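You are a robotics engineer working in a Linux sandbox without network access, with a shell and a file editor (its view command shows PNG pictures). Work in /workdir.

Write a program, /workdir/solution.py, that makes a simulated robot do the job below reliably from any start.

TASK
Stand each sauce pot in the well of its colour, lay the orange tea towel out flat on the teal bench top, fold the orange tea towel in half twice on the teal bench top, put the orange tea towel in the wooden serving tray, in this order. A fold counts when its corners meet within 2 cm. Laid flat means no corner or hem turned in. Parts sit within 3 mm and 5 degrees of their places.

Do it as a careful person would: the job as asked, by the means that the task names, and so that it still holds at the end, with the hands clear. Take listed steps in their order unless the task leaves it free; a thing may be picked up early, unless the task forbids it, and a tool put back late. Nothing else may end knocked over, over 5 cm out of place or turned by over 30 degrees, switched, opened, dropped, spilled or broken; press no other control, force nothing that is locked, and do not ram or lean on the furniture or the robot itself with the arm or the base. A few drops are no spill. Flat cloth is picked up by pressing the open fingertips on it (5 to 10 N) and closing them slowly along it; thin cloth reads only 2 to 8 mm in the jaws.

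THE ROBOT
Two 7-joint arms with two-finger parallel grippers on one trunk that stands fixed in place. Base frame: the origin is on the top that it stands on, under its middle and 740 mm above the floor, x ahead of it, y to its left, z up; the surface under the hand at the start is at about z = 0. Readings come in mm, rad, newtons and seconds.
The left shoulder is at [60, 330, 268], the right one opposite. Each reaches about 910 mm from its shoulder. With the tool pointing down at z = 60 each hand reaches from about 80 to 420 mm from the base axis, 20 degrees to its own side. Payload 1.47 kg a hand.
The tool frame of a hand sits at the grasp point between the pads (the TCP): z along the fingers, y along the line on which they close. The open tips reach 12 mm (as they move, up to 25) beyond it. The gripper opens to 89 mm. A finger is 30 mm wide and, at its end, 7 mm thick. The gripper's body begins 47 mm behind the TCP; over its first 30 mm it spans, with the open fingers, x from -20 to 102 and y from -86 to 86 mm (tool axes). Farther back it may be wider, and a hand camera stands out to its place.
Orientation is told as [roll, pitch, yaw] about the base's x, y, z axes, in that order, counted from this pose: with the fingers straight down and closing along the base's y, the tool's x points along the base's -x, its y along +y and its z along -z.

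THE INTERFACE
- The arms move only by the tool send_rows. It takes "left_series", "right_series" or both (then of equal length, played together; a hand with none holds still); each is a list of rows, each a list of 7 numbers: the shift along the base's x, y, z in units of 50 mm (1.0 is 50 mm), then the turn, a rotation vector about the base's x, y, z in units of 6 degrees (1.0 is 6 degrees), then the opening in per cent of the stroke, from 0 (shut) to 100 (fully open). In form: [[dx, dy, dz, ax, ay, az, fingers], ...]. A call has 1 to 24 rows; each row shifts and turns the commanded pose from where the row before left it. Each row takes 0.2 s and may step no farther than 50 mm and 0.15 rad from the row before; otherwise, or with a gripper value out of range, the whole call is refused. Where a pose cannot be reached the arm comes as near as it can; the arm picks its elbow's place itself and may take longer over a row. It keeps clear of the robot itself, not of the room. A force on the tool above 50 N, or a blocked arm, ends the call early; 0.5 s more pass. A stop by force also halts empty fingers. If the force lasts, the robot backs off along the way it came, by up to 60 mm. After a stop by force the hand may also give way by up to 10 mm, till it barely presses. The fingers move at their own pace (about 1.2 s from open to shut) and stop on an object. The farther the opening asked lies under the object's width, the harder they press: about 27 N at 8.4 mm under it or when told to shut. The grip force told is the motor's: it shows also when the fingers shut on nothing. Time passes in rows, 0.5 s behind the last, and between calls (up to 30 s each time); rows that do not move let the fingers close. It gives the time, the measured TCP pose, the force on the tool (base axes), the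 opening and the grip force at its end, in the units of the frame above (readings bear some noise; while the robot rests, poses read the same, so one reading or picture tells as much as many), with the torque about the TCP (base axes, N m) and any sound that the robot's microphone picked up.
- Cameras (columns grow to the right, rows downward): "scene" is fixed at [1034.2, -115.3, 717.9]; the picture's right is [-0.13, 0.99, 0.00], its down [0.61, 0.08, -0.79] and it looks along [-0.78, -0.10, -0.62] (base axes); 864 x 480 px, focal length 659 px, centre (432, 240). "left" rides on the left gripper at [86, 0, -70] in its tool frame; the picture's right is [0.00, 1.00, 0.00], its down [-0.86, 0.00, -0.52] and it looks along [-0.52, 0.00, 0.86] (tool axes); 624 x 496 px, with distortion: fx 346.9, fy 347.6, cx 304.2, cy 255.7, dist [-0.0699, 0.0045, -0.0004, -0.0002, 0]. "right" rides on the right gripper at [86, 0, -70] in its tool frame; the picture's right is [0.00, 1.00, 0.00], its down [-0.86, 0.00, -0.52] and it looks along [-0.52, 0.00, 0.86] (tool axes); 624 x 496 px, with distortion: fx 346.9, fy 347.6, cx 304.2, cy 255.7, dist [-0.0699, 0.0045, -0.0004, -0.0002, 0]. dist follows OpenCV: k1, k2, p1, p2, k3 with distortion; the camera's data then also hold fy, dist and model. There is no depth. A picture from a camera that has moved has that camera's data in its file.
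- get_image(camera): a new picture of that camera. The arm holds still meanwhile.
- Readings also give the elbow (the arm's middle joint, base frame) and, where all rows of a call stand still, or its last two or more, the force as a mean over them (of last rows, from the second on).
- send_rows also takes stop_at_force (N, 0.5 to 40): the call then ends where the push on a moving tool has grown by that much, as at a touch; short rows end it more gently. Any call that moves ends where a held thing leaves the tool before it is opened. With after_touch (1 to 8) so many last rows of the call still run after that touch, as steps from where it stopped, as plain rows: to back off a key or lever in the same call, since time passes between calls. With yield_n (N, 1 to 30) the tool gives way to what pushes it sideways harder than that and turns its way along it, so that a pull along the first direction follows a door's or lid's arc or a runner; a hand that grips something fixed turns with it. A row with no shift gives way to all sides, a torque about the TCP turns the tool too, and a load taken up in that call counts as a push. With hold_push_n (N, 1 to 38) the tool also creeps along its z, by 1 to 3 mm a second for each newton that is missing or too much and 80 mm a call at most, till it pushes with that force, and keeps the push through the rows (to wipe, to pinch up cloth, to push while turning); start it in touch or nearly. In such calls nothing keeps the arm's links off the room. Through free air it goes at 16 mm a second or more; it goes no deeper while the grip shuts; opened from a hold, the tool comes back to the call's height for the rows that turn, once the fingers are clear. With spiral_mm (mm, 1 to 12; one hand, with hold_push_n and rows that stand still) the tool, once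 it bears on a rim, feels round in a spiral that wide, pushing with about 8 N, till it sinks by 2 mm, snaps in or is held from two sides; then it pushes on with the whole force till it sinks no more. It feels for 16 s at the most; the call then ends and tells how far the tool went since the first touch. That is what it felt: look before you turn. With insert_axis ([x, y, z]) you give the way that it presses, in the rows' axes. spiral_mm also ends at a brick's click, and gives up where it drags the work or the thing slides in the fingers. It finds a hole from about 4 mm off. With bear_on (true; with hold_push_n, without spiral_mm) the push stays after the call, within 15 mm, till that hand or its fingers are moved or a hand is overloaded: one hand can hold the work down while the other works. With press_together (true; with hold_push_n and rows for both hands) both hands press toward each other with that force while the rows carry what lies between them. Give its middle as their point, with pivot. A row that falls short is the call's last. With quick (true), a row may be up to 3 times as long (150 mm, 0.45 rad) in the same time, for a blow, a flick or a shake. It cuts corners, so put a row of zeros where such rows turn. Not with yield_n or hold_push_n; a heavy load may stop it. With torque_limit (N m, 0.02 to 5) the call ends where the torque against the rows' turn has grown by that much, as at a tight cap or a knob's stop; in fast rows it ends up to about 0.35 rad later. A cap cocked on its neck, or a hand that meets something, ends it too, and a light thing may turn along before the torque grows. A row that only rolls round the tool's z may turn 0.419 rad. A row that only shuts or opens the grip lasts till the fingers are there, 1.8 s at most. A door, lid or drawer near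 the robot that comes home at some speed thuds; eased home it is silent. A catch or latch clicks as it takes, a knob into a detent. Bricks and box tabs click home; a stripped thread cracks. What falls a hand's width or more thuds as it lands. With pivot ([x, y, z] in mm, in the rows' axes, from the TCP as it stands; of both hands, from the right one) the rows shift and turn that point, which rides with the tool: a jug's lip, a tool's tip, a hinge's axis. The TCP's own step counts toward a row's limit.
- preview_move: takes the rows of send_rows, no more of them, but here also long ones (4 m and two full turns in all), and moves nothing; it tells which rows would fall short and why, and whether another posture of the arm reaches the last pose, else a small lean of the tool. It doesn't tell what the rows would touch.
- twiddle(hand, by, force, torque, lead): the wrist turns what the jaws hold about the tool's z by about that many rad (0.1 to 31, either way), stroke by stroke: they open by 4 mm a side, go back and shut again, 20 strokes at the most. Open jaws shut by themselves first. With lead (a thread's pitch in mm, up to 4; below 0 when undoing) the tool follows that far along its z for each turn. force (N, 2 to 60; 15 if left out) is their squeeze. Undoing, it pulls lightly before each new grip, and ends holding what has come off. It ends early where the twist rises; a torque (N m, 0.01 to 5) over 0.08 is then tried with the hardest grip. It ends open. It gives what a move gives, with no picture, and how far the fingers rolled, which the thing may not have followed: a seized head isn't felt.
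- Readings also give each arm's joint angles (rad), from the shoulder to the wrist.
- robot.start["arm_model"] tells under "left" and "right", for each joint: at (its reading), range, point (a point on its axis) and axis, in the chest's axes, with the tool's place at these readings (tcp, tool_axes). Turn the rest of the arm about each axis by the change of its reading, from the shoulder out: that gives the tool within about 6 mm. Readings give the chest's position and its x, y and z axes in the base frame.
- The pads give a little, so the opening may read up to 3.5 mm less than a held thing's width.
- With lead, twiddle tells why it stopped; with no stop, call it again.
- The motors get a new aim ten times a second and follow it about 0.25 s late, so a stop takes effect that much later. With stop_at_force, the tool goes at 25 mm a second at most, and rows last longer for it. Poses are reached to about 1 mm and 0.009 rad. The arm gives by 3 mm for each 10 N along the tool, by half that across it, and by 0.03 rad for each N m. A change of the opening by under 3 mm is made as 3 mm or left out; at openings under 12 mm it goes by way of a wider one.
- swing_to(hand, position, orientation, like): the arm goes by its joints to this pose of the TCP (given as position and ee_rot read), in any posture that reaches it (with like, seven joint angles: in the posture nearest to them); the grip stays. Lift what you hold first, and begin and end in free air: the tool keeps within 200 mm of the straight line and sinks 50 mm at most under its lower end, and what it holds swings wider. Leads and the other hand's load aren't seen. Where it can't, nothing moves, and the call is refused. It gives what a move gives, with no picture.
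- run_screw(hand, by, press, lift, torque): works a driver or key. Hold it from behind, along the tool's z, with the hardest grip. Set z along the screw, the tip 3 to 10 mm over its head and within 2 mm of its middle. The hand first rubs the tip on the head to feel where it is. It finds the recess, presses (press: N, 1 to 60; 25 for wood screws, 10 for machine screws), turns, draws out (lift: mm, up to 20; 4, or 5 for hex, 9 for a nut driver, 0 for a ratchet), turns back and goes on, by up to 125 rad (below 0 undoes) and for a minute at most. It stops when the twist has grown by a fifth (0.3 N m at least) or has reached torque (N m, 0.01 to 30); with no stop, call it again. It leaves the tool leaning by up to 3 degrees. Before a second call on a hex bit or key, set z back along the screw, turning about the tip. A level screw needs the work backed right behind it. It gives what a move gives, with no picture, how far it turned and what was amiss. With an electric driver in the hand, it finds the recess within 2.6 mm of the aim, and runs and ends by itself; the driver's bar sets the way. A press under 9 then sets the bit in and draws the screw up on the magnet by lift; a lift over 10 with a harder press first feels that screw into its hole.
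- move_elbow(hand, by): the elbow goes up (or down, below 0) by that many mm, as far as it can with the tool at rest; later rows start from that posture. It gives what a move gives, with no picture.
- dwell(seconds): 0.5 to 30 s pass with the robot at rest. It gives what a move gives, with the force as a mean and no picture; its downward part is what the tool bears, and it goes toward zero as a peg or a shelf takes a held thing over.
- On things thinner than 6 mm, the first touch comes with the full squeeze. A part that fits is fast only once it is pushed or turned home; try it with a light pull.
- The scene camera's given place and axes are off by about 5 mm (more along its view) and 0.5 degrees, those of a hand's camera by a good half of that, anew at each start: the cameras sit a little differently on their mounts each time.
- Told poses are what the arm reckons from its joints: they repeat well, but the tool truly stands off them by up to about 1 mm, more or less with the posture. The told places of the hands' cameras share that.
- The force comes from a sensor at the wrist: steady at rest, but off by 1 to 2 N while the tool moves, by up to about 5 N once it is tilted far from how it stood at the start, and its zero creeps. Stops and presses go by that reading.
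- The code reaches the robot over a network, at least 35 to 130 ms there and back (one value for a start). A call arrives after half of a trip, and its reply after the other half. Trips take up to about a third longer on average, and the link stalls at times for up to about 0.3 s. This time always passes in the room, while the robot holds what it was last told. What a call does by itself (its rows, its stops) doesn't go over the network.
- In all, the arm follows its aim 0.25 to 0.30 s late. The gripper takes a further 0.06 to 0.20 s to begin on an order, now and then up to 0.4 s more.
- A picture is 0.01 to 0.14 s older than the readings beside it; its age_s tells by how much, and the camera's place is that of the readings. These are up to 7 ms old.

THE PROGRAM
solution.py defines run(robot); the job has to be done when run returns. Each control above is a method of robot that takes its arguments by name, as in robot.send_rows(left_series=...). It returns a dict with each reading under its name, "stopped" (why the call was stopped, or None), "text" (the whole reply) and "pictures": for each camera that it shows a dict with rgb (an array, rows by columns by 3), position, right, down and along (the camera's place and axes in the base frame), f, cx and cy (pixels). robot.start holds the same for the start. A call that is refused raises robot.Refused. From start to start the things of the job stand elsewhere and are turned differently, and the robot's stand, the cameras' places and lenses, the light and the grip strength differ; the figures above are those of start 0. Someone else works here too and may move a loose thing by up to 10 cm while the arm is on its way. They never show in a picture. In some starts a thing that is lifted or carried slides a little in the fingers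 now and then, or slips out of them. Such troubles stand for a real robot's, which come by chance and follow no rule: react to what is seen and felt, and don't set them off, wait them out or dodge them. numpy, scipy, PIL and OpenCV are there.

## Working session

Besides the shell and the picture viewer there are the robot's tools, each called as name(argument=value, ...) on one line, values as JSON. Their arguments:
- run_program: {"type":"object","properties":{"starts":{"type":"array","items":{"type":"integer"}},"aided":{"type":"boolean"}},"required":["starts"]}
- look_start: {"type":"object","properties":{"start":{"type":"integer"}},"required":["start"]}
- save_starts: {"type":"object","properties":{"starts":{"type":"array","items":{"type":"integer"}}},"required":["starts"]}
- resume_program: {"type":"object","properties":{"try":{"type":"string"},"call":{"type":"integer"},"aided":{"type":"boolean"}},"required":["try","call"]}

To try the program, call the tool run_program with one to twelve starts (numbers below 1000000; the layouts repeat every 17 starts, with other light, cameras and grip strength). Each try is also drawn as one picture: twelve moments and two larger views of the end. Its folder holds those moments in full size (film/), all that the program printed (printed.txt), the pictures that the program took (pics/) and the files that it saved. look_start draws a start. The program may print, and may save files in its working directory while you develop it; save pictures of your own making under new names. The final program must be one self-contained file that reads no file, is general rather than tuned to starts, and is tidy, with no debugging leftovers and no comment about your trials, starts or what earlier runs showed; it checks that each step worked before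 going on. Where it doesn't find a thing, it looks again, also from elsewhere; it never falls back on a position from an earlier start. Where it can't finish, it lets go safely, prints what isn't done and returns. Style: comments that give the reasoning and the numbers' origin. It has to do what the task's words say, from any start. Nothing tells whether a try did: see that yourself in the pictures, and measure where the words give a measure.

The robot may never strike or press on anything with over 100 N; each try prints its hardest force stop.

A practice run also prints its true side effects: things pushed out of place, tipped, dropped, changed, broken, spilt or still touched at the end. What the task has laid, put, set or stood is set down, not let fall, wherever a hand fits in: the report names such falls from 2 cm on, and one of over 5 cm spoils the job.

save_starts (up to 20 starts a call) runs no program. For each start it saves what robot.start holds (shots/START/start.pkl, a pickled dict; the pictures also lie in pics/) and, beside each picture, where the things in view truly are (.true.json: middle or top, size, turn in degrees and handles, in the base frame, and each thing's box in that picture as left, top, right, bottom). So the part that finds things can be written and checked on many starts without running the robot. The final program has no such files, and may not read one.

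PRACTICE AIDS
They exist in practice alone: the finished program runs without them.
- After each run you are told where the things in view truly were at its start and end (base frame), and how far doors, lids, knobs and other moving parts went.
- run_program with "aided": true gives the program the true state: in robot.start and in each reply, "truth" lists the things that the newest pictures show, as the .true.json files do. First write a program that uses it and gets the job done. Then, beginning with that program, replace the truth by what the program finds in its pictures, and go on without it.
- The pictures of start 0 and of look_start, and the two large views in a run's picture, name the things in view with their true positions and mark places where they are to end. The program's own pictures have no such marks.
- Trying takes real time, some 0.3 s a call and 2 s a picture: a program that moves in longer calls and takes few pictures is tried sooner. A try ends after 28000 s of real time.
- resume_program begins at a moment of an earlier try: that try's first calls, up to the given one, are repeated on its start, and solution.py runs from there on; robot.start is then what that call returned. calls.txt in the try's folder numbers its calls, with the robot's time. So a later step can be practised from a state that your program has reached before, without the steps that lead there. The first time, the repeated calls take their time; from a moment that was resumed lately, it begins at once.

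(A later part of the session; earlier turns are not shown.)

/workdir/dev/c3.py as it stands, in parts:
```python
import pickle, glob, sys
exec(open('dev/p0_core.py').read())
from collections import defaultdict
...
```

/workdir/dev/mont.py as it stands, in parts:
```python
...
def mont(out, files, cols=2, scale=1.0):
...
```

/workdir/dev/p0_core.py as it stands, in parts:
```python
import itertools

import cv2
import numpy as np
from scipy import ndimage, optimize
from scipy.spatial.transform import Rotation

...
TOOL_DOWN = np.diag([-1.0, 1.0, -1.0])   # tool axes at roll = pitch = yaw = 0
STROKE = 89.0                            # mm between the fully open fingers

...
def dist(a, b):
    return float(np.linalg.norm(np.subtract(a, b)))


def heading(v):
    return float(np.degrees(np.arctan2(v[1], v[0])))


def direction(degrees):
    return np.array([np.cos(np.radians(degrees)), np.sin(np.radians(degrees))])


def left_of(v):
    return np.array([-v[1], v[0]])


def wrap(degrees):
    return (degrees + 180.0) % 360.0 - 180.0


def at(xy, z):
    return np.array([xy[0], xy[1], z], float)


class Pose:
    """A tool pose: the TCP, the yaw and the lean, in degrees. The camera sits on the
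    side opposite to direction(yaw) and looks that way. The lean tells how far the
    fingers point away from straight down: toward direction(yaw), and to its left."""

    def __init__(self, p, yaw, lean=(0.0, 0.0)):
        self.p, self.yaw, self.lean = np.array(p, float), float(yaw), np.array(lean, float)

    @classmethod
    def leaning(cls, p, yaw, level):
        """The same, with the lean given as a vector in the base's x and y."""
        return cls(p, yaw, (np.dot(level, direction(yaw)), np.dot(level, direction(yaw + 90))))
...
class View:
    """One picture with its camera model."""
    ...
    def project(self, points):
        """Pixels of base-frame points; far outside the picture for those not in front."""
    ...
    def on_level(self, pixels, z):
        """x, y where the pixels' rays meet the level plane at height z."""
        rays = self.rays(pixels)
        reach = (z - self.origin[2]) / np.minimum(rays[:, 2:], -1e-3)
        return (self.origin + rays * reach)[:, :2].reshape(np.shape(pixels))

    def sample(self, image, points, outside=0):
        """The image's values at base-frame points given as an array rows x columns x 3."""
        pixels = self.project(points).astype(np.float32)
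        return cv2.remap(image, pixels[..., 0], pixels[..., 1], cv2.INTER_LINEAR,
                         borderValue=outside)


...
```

```bash
cd /workdir; python3 - <<'EOF'
s=open('dev/p0_core.py').read()
s=s.replace("import itertools\n","import itertools\nfrom functools import cached_property\n")
s=s.replace("from scipy import ndimage, optimize\n","from scipy import ndimage, optimize, signal\n")
s=s.replace('''    def sample(self, image, points, outside=0):
        """The image's values at base-frame points given as an array rows x columns x 3."""
        pixels = self.project(points).astype(np.float32)
        return cv2.remap(image, pixels[..., 0], pixels[..., 1], cv2.INTER_LINEAR,
                         borderValue=outside)
''','''    def sample(self, image, points):
        """The image's values at base-frame points (rows x columns x 3); 0 outside it."""
        pixels = self.project(points).astype(np.float32)
        return cv2.remap(np.asarray(image, np.float32), pixels[..., 0], pixels[..., 1],
                         cv2.INTER_LINEAR)

    @cached_property
    def colour(self):
        """The picture, smoothed and scaled so that the bench has its usual teal:
        that takes out each camera's brightness and colour cast."""
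        rgb = cv2.GaussianBlur(self.rgb.astype(np.float32) / 255.0, (0, 0), 0.7)
        h, s, v = cv2.split(cv2.cvtColor(rgb, cv2.COLOR_RGB2HSV))
        bench = (h > 140) & (h < 220) & (s > 0.15) & (v > 0.25)
        if bench.mean() < 0.02:
            return rgb
        return rgb * (TEAL / np.median(rgb[bench], axis=0)).astype(np.float32)

    @cached_property
    def mask(self):
        """Pixels by material. Each limit lies between the hues of the balanced
        materials: chilli 5, towel 24, wood 33, mango 44, mint 109, bench 180."""
        h, s, v = cv2.split(cv2.cvtColor(self.colour, cv2.COLOR_RGB2HSV))
        return {"teal": (h > 150) & (h < 210) & (s > 0.14) & (v > 0.16),
                "red": ((h < 13) | (h > 345)) & (s > 0.42) & (v > 0.2),
                "yellow": (h > 38) & (h < 66) & (s > 0.46) & (v > 0.3),
                "green": (h > 90) & (h < 135) & (s > 0.28) & (v > 0.18),
                "white": (s < 0.13) & (v > 0.48),
                "wood": (h > 27) & (h < 38) & (s > 0.33) & (s < 0.56) & (v > 0.2),
                "dark": (s < 0.2) & (v < 0.36)}
''')
s=s.replace('''STROKE = 89.0 ''','''TEAL = np.array([0.345, 0.51, 0.51])     # the bench's colour in a neutral picture
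STROKE = 89.0 ''')
s=s.replace('''def at(xy, z):
    return np.array([xy[0], xy[1], z], float)
''','''def at(xy, z):
    """Points from their x, y (any further coordinate is dropped) and a height."""
    xy = np.asarray(xy, float)[..., :2]
    return np.concatenate([xy, np.broadcast_to(z, xy.shape[:-1])[..., None]], axis=-1)


def climb(score, start, span):
    """The best point of `score` within `span` of `start`, by ever finer grids."""
    square = np.array(list(itertools.product(range(-6, 7), repeat=2)), float)
    for step in (span / 6, span / 24, span / 96):
        places = start + step * square
        scores = score(places)
        start = places[scores.argmax()]
    return start, float(scores.max())
''')
s=s.replace('''def direction(degrees):
    return np.array([np.cos(np.radians(degrees)), np.sin(np.radians(degrees))])''','''def direction(degrees):
    return np.stack([np.cos(np.radians(degrees)), np.sin(np.radians(degrees))], axis=-1)''')
s=s.replace('''    return np.array([-v[1], v[0]])''','''    return np.stack([-v[..., 1], v[..., 0]], axis=-1)''')
open('dev/p0_core.py','w').write(s)
EOF
cat > dev/p1_see.py <<'EOF'


# ------------------------------------------------- finding the rigid things

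# Sizes in mm, measured in the hand cameras' pictures.
POT_RADIUS, POT_HEIGHT = 17.3, 60.0
COLOURS = ("red", "white", "green", "yellow")
RIM_RADIUS, RIM_Z, WELL_PITCH = 21.0, 24.0, 48.0   # middle of the 4 mm wide rim
FLOOR_Z, WALL_Z = 6.0, 32.0                        # the tray's floor and wall top
BOX = np.array([194.0, 240.0])                     # the tray without the wells' shelf
ROW_OFFSET, SHELF_END = 156.0, 182.0               # wells and shelf, from the box's middle


class Grid:
    """Square cells on the bench; the rows run along x, the columns along y."""

    def __init__(self, low, high, cell):
        self.low, self.cell = np.array(low, float), cell
        self.xy = np.stack(np.meshgrid(*(np.arange(a, b, cell) for a, b in zip(low, high)),
                                       indexing="ij"), axis=-1)

    def index(self, xy):
        return (np.asarray(xy, float) - self.low) / self.cell

    def place(self, index):
        return self.low + np.asarray(index, float) * self.cell

    def share(self, views, material, z):
        """For each cell, the share of the views seeing it that show the material."""
        shown, seen = 0.0, 0.3
        for view in views:
            shown = shown + view.sample(view.mask[material], at(self.xy, z))
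            clear = view.mask[material] | ~(view.mask["dark"] | view.mask["white"])
            seen = seen + view.sample(clear, at(self.xy, z))
        return shown / seen


def outline(mask):
    """The outer contour of the mask's largest patch, as (column, row) points."""
    contours = cv2.findContours(mask.astype(np.uint8), cv2.RETR_EXTERNAL, cv2.CHAIN_APPROX_NONE)[0]
    return max(contours, key=cv2.contourArea)[:, 0] if contours else np.zeros((0, 2), np.int32)


def depth_in(polygon, points):
    """How far the points lie inside a convex, anticlockwise polygon; below 0 outside."""
    edges = np.roll(polygon, -1, axis=0) - polygon
    inward = left_of(edges / np.linalg.norm(edges, axis=1, keepdims=True))
    return (np.asarray(points)[..., :2] @ inward.T - (polygon * inward).sum(axis=1)).min(axis=-1)


def rectangle(middle, yaw, size):
    signs = np.array([[-1, -1], [1, -1], [1, 1], [-1, 1]]) / 2
    return middle + signs * size @ direction([yaw, yaw + 90])


def find_bench(views):
    """The bench top's four corners, anticlockwise."""
    grid = Grid((-400, -1100), (800, 1100), 4.0)
    teal = ndimage.binary_closing(grid.share(views, "teal", 0.0) > 0.45, iterations=2)
    points = outline(ndimage.binary_opening(teal, iterations=3))
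    if len(points) < 200:
        return None
    middle, size, yaw = cv2.minAreaRect(grid.place(points[:, ::-1]).astype(np.float32))
    return rectangle(np.array(middle), yaw, np.array(size))


class Tray:
    """The middle of the tray's box and the direction from there to the row of wells."""

    def __init__(self, middle, yaw):
        self.middle, self.yaw = np.array(middle, float), float(yaw)

    @property
    def wells(self):
        along = WELL_PITCH * (np.arange(4)[:, None] - 1.5) * direction(self.yaw - 90)
        return self.middle + ROW_OFFSET * direction(self.yaw) + along

    @property
    def footprint(self):
        middle = self.middle + (SHELF_END - BOX[1] / 2) / 2 * direction(self.yaw)
        return rectangle(middle, self.yaw, np.array([SHELF_END + BOX[1] / 2, BOX[0]]))

    def pattern(self, xy):
        """Weights for the points: wood on the box but not around it, colour on the wells."""
        local = (xy - self.middle) @ direction([self.yaw, self.yaw + 90]).T
        beyond = (np.abs(local) - BOX[::-1] / 2 + 2).max(axis=-1)
        wells = np.linalg.norm(xy[..., None, :] - self.wells, axis=-1).min(axis=-1) < RIM_RADIUS + 2
        inside = (beyond < 0) & (beyond > -22)
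        around = (beyond > 0) & (beyond < 22) & (local[..., 0] < BOX[1] / 2)
        return inside / inside.sum() - around / around.sum(), wells / wells.sum()


def find_tray(views, bench):
    """Matches the tray's pattern over the whole bench, first coarsely in its turn."""
    grid = Grid(bench.min(axis=0), bench.max(axis=0), 3.0)
    wood = grid.share(views, "wood", WALL_Z / 2)
    tint = sum(grid.share(views, colour, RIM_Z) for colour in ("red", "green", "yellow"))
    patch = Grid((-210, -210), (211, 211), grid.cell).xy

    def match(yaw):
        weights = Tray((0, 0), yaw).pattern(patch)
        score = sum(signal.correlate(image, w, "same", "fft") for image, w in zip((wood, tint), weights))
        return score.max(), yaw, np.unravel_index(score.argmax(), score.shape)

    coarse = max(map(match, np.arange(0.0, 360.0, 8.0)))[1]
    score, yaw, index = max(map(match, coarse + np.arange(-5.0, 5.5, 1.0)))
    return Tray(grid.place(index), yaw) if score > 0.55 else None


def rim_score(view, places):
    """A well's rim is a ring that is brighter than what lies just in and outside it."""
    bright = view.colour.max(axis=2)
    ring = direction(np.arange(0.0, 360.0, 7.5))
    inner, rim, outer = (view.sample(bright, at(places[:, None] + (RIM_RADIUS + d) * ring, RIM_Z))
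                         for d in (-3.5, 0.0, 3.5))
    return np.minimum(rim - inner, rim - outer).clip(-0.03, 0.1).mean(axis=1)


def find_rims(view, tray):
    """The four rims' middles and scores (0.1 for a whole rim) near the tray's place.
    The row is fitted as a whole first, so that no rim is taken for its neighbour."""
    def row(yaw):
        spread = Tray((0, 0), yaw).wells - Tray((0, 0), yaw).wells.mean(axis=0)
        place, score = climb(lambda p: sum(rim_score(view, p + s) for s in spread),
                             tray.wells.mean(axis=0), 12.0)
        return score, place + spread

    guess = max((row(tray.yaw + d) for d in (-3, -1.5, 0, 1.5, 3)), key=lambda r: r[0])[1]
    places, scores = zip(*(climb(lambda p: rim_score(view, p), g, 2.4) for g in guess))
    return np.array(places), np.array(scores)


def tray_from_rims(rims):
    yaw = heading((np.arange(4) - 1.5) @ rims) + 90
    return Tray(rims.mean(axis=0) - ROW_OFFSET * direction(yaw), yaw)


def rim_colours(view, rims):
    """The wells' colours in the row's order, each colour given out once."""
    points = at(rims[:, None] + RIM_RADIUS * direction(np.arange(0.0, 360.0, 10.0)), RIM_Z)
    votes = np.array([view.sample(view.mask[c], points).mean(axis=1) for c in COLOURS]).T
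    return [COLOURS[k] for k in optimize.linear_sum_assignment(-votes)[1]]


def fit_mount(pictures, rims):
    """How far a hand camera sits off its told place, from the same row of rims seen
    with the hand turned several ways. The stated errors, 3 mm and 0.3 degrees, are
    the prior; a rim is found to about 0.3 mm."""
    pixels = [View(p).project(at(r, RIM_Z)) for p, r in zip(pictures, rims)]
    first = tray_from_rims(np.mean(rims, axis=0))

    def misfit(x):
        wells = Tray(x[6:8], x[8]).wells
        off = [(View(p, x[:6]).on_level(u, RIM_Z) - wells) / 0.3 for p, u in zip(pictures, pixels)]
        return np.r_[np.ravel(off), x[:3] / 3.0, x[3:6] / 0.3]

    fit = optimize.least_squares(misfit, np.r_[np.zeros(6), first.middle, first.yaw], loss="soft_l1")
    return fit.x[:6], Tray(fit.x[6:8], fit.x[8]), 0.3 * float(np.std(fit.fun[:-6]))


def pot_outline(view, places, foot, grow):
    """Points on the outline of upright pots as this camera sees them, `grow` mm
    outside it: first 19 round the far half of the lid, then 8 down the sides."""
    away = places - view.origin[:2]
    turn = np.r_[np.linspace(-90, 90, 19), [90] * 4, [-90] * 4]
    height = np.r_[[POT_HEIGHT] * 19, [20, 30, 40, 50] * 2]
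    outward = direction(np.degrees(np.arctan2(away[:, 1:], away[:, :1])) + turn)
    return at(places[:, None] + (POT_RADIUS + grow) * outward, foot + height)


def pot_score(view, colour, places, foot):
    """Near 1 where the lid and the sides have the colour and the surroundings have not."""
    lid = at(places[:, None] + np.r_[[[0, 0]], 11 * direction(np.arange(0.0, 360.0, 45.0))],
             foot + POT_HEIGHT)
    own, body = view.mask[colour], view.mask[colour] | view.mask["white"]   # white labels
    inside = view.sample(body, pot_outline(view, places, foot, -5.0)).mean(axis=1)
    outside = view.sample(own, pot_outline(view, places, foot, 5.0)).mean(axis=1)
    return np.minimum(view.sample(own, lid).mean(axis=1), inside) - outside


def find_pot(view, colour, region, foot=0.0):
    """The best (score, place) for an upright pot among the points of `region`."""
    lid = view.sample(view.mask[colour], at(region, foot + POT_HEIGHT)[None])[0]
    places = region[lid > 0.5]
    if not len(places):
        return 0.0, None
    scores = pot_score(view, colour, places, foot)

    def contrast(p):
        inner, outer = (view.sample(view.colour, pot_outline(view, p, foot, g)) for g in (-0.9, 0.9))
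        return np.linalg.norm(inner - outer, axis=2).clip(0, 0.35).mean(axis=1)

    best = places[scores > scores.max() - 0.02]
    best = best[np.linalg.norm(best - places[scores.argmax()], axis=1) < 10].mean(axis=0)
    return float(scores.max()), climb(contrast, best, 4.0)[0]
EOF
cat > dev/c4.py <<'EOF'
import pickle, glob, sys, time
exec(open('dev/p0_core.py').read()); exec(open('dev/p1_see.py').read())
np.set_printoptions(precision=1,suppress=True,linewidth=200)
N=dict(zip(COLOURS,('chilli','garlic','mint','mango')))
for f in sorted(glob.glob('runs/004_*/data.pkl')):
    D=pickle.load(open(f,'rb')); T=D['truth']; t0=time.time()
    vs=[View(D['pics'][k]) for k in ('L','R','M','L2','R2','S')]
    b=find_bench(vs); tb=T['teal bench top']; bt=np.array(tb['top'][:2])
    tr=find_tray(vs[:5],b)
    print(f[5:16],'bench',b.min(0)-bt+[345,645],b.max(0)-bt-[345,645],'tray',tr.middle-T['serving tray']['top'][:2],'%.1f'%wrap(tr.yaw-90-T['serving tray']['yaw']),end=' ')
    P=[D['pics'][t] for t in ('W-80','W0','W80')]
    R=[find_rims(View(p),tr) for p in P]
    m,t2,e=fit_mount(P,[r[0] for r in R]); print('mount',m,t2.middle-T['serving tray']['top'][:2],'%.2f'%e,np.array([r[1].min()*100 for r in R]),rim_colours(View(P[1]),R[1][0])==list(COLOURS),'%.1fs'%(time.time()-t0))
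    g=Grid(b.min(0),b.max(0),4.).xy.reshape(-1,2); g=g[depth_in(tr.footprint,g)<-5]
    for c in COLOURS:
        t=np.array(T[N[c]+' sauce pot']['centre'][:2]); r=[find_pot(v,c,g) for v in vs]
        print('     ',c,' '.join('%.2f/%-4d'%(s,dist(p,t)) if p is not None else '-        ' for s,p in r))
EOF
python3 dev/c4.py
```

```text
004_start0/ bench [-3. -7.] [11. 19.] tray [3. 3.] 0.0 mount [-1.8  0.7 -3.9 -0.1 -0.   0. ] [ 0.7 -1.9] 0.62 [9.5 9.1 8.5] True 5.4sTraceback (most recent call last):
  File "/workdir/dev/c4.py", line 16, in <module>
    t=np.array(T[N[c]+' sauce pot']['centre'][:2]); r=[find_pot(v,c,g) for v in vs]
                                                       ~~~~~~~~^^^^^^^
  File "<string>", line 183, in find_pot
  File "<string>", line 139, in sample
cv2.error: OpenCV(4.12.0) /io/opencv/modules/imgproc/src/imgwarp.cpp:1713: error: (-215:Assertion failed) dst.cols < SHRT_MAX && dst.rows < SHRT_MAX && src.cols < SHRT_MAX && src.rows < SHRT_MAX in function 'remap'
```

```bash
cd /workdir; python3 - <<'EOF'
s=open('dev/p0_core.py').read()
a=s.index('    def sample(self, image, points):'); b=s.index('    @cached_property\n    def colour')
s=s[:a]+'''    def sample(self, image, points):
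        """The image's values at base-frame points; 0 outside the picture."""
        pixels = self.project(points).astype(np.float32)
        count = pixels.size // 2
        block = np.resize(pixels, (count // 1024 + 1, 1024, 2))   # remap limits a side's length
        values = cv2.remap(np.asarray(image, np.float32), block, None, cv2.INTER_LINEAR)
        return values.reshape(block.size // 2, -1)[:count].reshape(pixels.shape[:-1] + image.shape[2:])

'''+s[b:]
open('dev/p0_core.py','w').write(s)
s=open('dev/p1_see.py').read()
s=s.replace("at(region, foot + POT_HEIGHT)[None])[0]","at(region, foot + POT_HEIGHT))")
open('dev/p1_see.py','w').write(s)
EOF
python3 dev/c4.py
```

```text
004_start0/ bench [-3. -7.] [11. 19.] tray [3. 3.] 0.0 mount [-1.8  0.7 -3.9 -0.1 -0.   0. ] [ 0.7 -1.9] 0.62 [9.5 9.1 8.5] True 5.2s
      red 0.53/68   0.96/5    0.96/4    -         0.37/182  0.94/12  
      white 0.69/1000 0.68/321  1.00/5    0.64/950  1.00/4    1.00/17  
      green 0.03/680  0.96/4    0.84/4    0.01/740  0.97/4    1.00/13  
      yellow 0.94/6    0.88/6    0.95/4    -         0.65/7    0.94/12  
004_start1/ bench [-25.9 -15.7] [19.5 23.3] tray [4.1 0.3] 1.0 mount [-1.7  3.4  1.  -0.6  0.1  0.1] [-0.6  0.6] 0.54 [9.6 8.3 8.8] True 6.3s
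      red 0.72/22   0.99/3    0.99/2    0.05/547  -         1.00/9   
      white 0.60/333  1.00/4    0.70/555  0.61/283  0.89/4    1.00/4   
      green 0.04/659  0.99/4    0.96/3    1.00/7    0.97/5    0.99/5   
      yellow 0.91/6    0.96/5    1.00/4    0.87/6    -         0.97/5   
004_start10 bench [ -7. -15.] [ 7. 11.] tray [-4.  1.] 0.0 mount [ 0.9  1.  -2.7 -0.1  0.3  0.1] [0.4 0.3] 0.48 [9.6 9.5 9. ] True 5.2s
      red 0.13/776  0.94/6    0.90/8    0.13/790  0.98/6    0.91/9   
      white 0.67/722  1.00/7    1.00/6    0.62/675  0.66/44   0.61/39  
      green 0.02/856  0.69/24   1.00/9    0.01/943  0.99/7    0.98/10  
      yellow -         0.59/706  0.99/11   -         0.96/6    0.97/8   
004_start11 bench [-25.8  -7.3] [11.3  3.3] tray [5.2 2.7] 0.0 mount [ 0.6  0.7 -1.8 -0.1  0.   0. ] [2.7 2.2] 0.39 [8.4 8.4 8.9] True 5.7s
      red 0.96/8    0.97/5    0.94/5    0.93/9    0.95/5    1.00/19  
      white 1.00/8    0.64/459  1.00/5    1.00/9    0.99/5    1.00/20  
      green 0.99/6    0.95/6    0.16/16   0.20/13   0.35/97   1.00/17  
      yellow 0.94/4    -         0.94/4    0.96/5    -         0.91/16  
004_start13 bench [-21.8  -5.3] [ 9.7 31.5] tray [0.2 3.7] 2.0 mount [-11.   14.7   9.9  -1.   -0.   -0.6] [-20.6  10.2] 0.22 [0.  0.  8.8] True 5.2s
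      red 0.26/667  0.25/571  0.96/11   0.33/676  1.00/6    1.00/7   
      white 0.67/1153 1.00/8    0.69/1102 0.64/1103 1.00/5    1.00/6   
      green 0.00/776  0.97/5    0.98/8    0.03/852  0.99/3    0.98/7   
      yellow -         0.92/3    0.74/19   -         0.93/0    0.92/8   
004_start14 bench [-15. -15.] [3. 7.] tray [ 1. -6.] 1.0 mount [-1.5 -0.1 -0.2 -0.1  0.2  0.2] [0.8 0.1] 0.42 [9.8 8.8 8.2] True 4.5s
      red -         0.94/2    0.89/5    -         0.99/2    0.97/7   
      white 0.71/736  1.00/1    1.00/2    0.62/698  1.00/3    1.00/4   
      green 0.69/39   0.97/3    0.98/3    0.14/449  0.31/5    1.00/4   
      yellow 0.20/873  0.15/23   0.59/6    0.26/903  1.00/3    1.00/9   
004_start2/ bench [-47.6 -19.2] [ 7.7 21.5] tray [-2.6  7.8] 0.0 mount [1.3 3.5 2.5 0.3 0.4 0.1] [-0.8  1.1] 0.48 [9.6 9.5 9.1] True 5.5s
      red 0.92/11   0.92/2    0.97/3    0.19/632  -         0.95/17  
      white 0.63/702  1.00/1    1.00/2    0.62/654  0.71/358  0.60/17  
      green 0.85/4    0.26/398  0.97/1    0.87/4    0.03/705  0.94/18  
      yellow 0.93/4    0.95/1    1.00/2    0.53/74   0.94/1    0.86/19  
004_start3/ bench [-19.3  -9.6] [ 9.5 27.1] tray [-1.3  2.4] 1.0 mount [-0.1  1.4  3.8 -0.3  0.1  0.1] [0.8 0.3] 0.39 [10.   9.7  9.3] True 5.6s
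      red -         -         0.99/6    0.10/915  0.94/3    0.98/10  
      white 0.68/822  1.00/2    0.67/305  0.64/772  1.00/2    0.90/8   
      green 0.40/82   0.95/3    0.97/3    0.04/811  0.19/58   0.97/8   
      yellow 1.00/1    0.13/58   1.00/2    0.61/55   0.92/1    1.00/8   
004_start4/ bench [-11. -11.] [ 7. 15.] tray [-1. -2.] -1.0 mount [ 3.6  2.4 -0.4 -0.2  0.2 -0. ] [-1.8  1.7] 0.53 [9.7 9.1 9.2] True 5.6s
      red 0.17/610  0.93/2    0.96/2    0.17/623  0.96/2    0.96/5   
      white 0.66/997  0.72/24   1.00/2    0.61/945  1.00/1    1.00/5   
      green 0.93/13   1.00/4    0.96/3    0.19/521  0.04/657  0.74/17  
      yellow 0.24/856  0.54/2    0.93/3    0.34/883  0.96/2    0.97/6   
004_start5/ bench [ -9. -21.] [29.  1.] tray [-1.  1.] 0.0 mount [ 1.2 -1.9  1.1 -0.8 -0.2 -0.2] [ 0.9 -0.4] 0.57 [9.5 9.5 9.3] True 6.0s
      red 0.10/517  0.96/4    0.95/5    -         0.56/48   0.84/14  
      white 1.00/1    0.63/442  1.00/4    1.00/3    1.00/5    0.99/13  
      green 0.85/10   0.95/6    1.00/7    0.06/1070 0.71/9    0.99/15  
      yellow 0.95/1    0.92/5    0.86/5    0.96/2    0.00/97   0.79/14  
004_start8/ bench [-5.4 -7.1] [11.2 13.2] tray [ 0.6 -2.1] -1.0 mount [-0.9  1.   3.3 -0.5 -0.   0. ] [-1.2  0.4] 0.28 [10.   9.1  9.5] True 5.5s
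      red -         -         0.87/14   0.03/1027 0.99/7    0.67/27  
      white 0.64/799  1.00/4    1.00/7    0.61/758  1.00/3    0.98/6   
      green 0.65/5    0.00/777  0.98/6    0.96/5    0.90/3    0.96/5   
      yellow 0.15/680  0.96/6    0.93/9    0.17/705  0.70/28   0.91/6   
004_start9/ bench [-15.  -7.] [ 7. 11.] tray [-3.  1.] 0.0 mount [-1.6 -1.9  0.6 -0.6  0.3  0.2] [-0.1 -0.6] 0.58 [9.8 9.3 9.3] True 5.6s
      red 0.94/1    0.95/4    0.96/2    0.90/1    0.96/7    0.97/9   
      white 0.98/1    1.00/5    1.00/2    1.00/2    0.66/394  1.00/8   
      green 0.97/2    0.94/2    1.00/0    0.95/3    0.02/259  0.98/8   
      yellow 0.94/2    0.94/2    1.00/1    0.82/15   0.82/14   0.87/8   
```

```bash
cd /workdir; cat > dev/c5.py <<'EOF'
import pickle, glob, sys, time
exec(open('dev/p0_core.py').read()); exec(open('dev/p1_see.py').read())
sys.path.insert(0,'dev'); from mont import mont
ims=[]
for s,tag in ((3,'S'),(3,'M'),(8,'S'),(14,'S')):
    D=pickle.load(open(f'runs/004_start{s}/data.pkl','rb')); v=View(D['pics'][tag]); im=v.rgb[:,:,::-1].copy()
    c=direction(np.arange(0,360,10.))
    for ctr,r,z in [((-20,0),45,0),((-20,0),45,50),((-20,0),18,300),((-20,0),60,100)]+[((60,y),r,z) for y in (330,-330) for r,z in ((63,0),(50,150),(80,268))]:
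        cv2.polylines(im,[v.project(at(np.array(ctr)+r*c,z)).astype(np.int32)],True,(0,0,255),1)
    ims.append(im)
mont('v/a.png',ims,2)
EOF
python3 dev/c5.py
```

```text
(no output)
```

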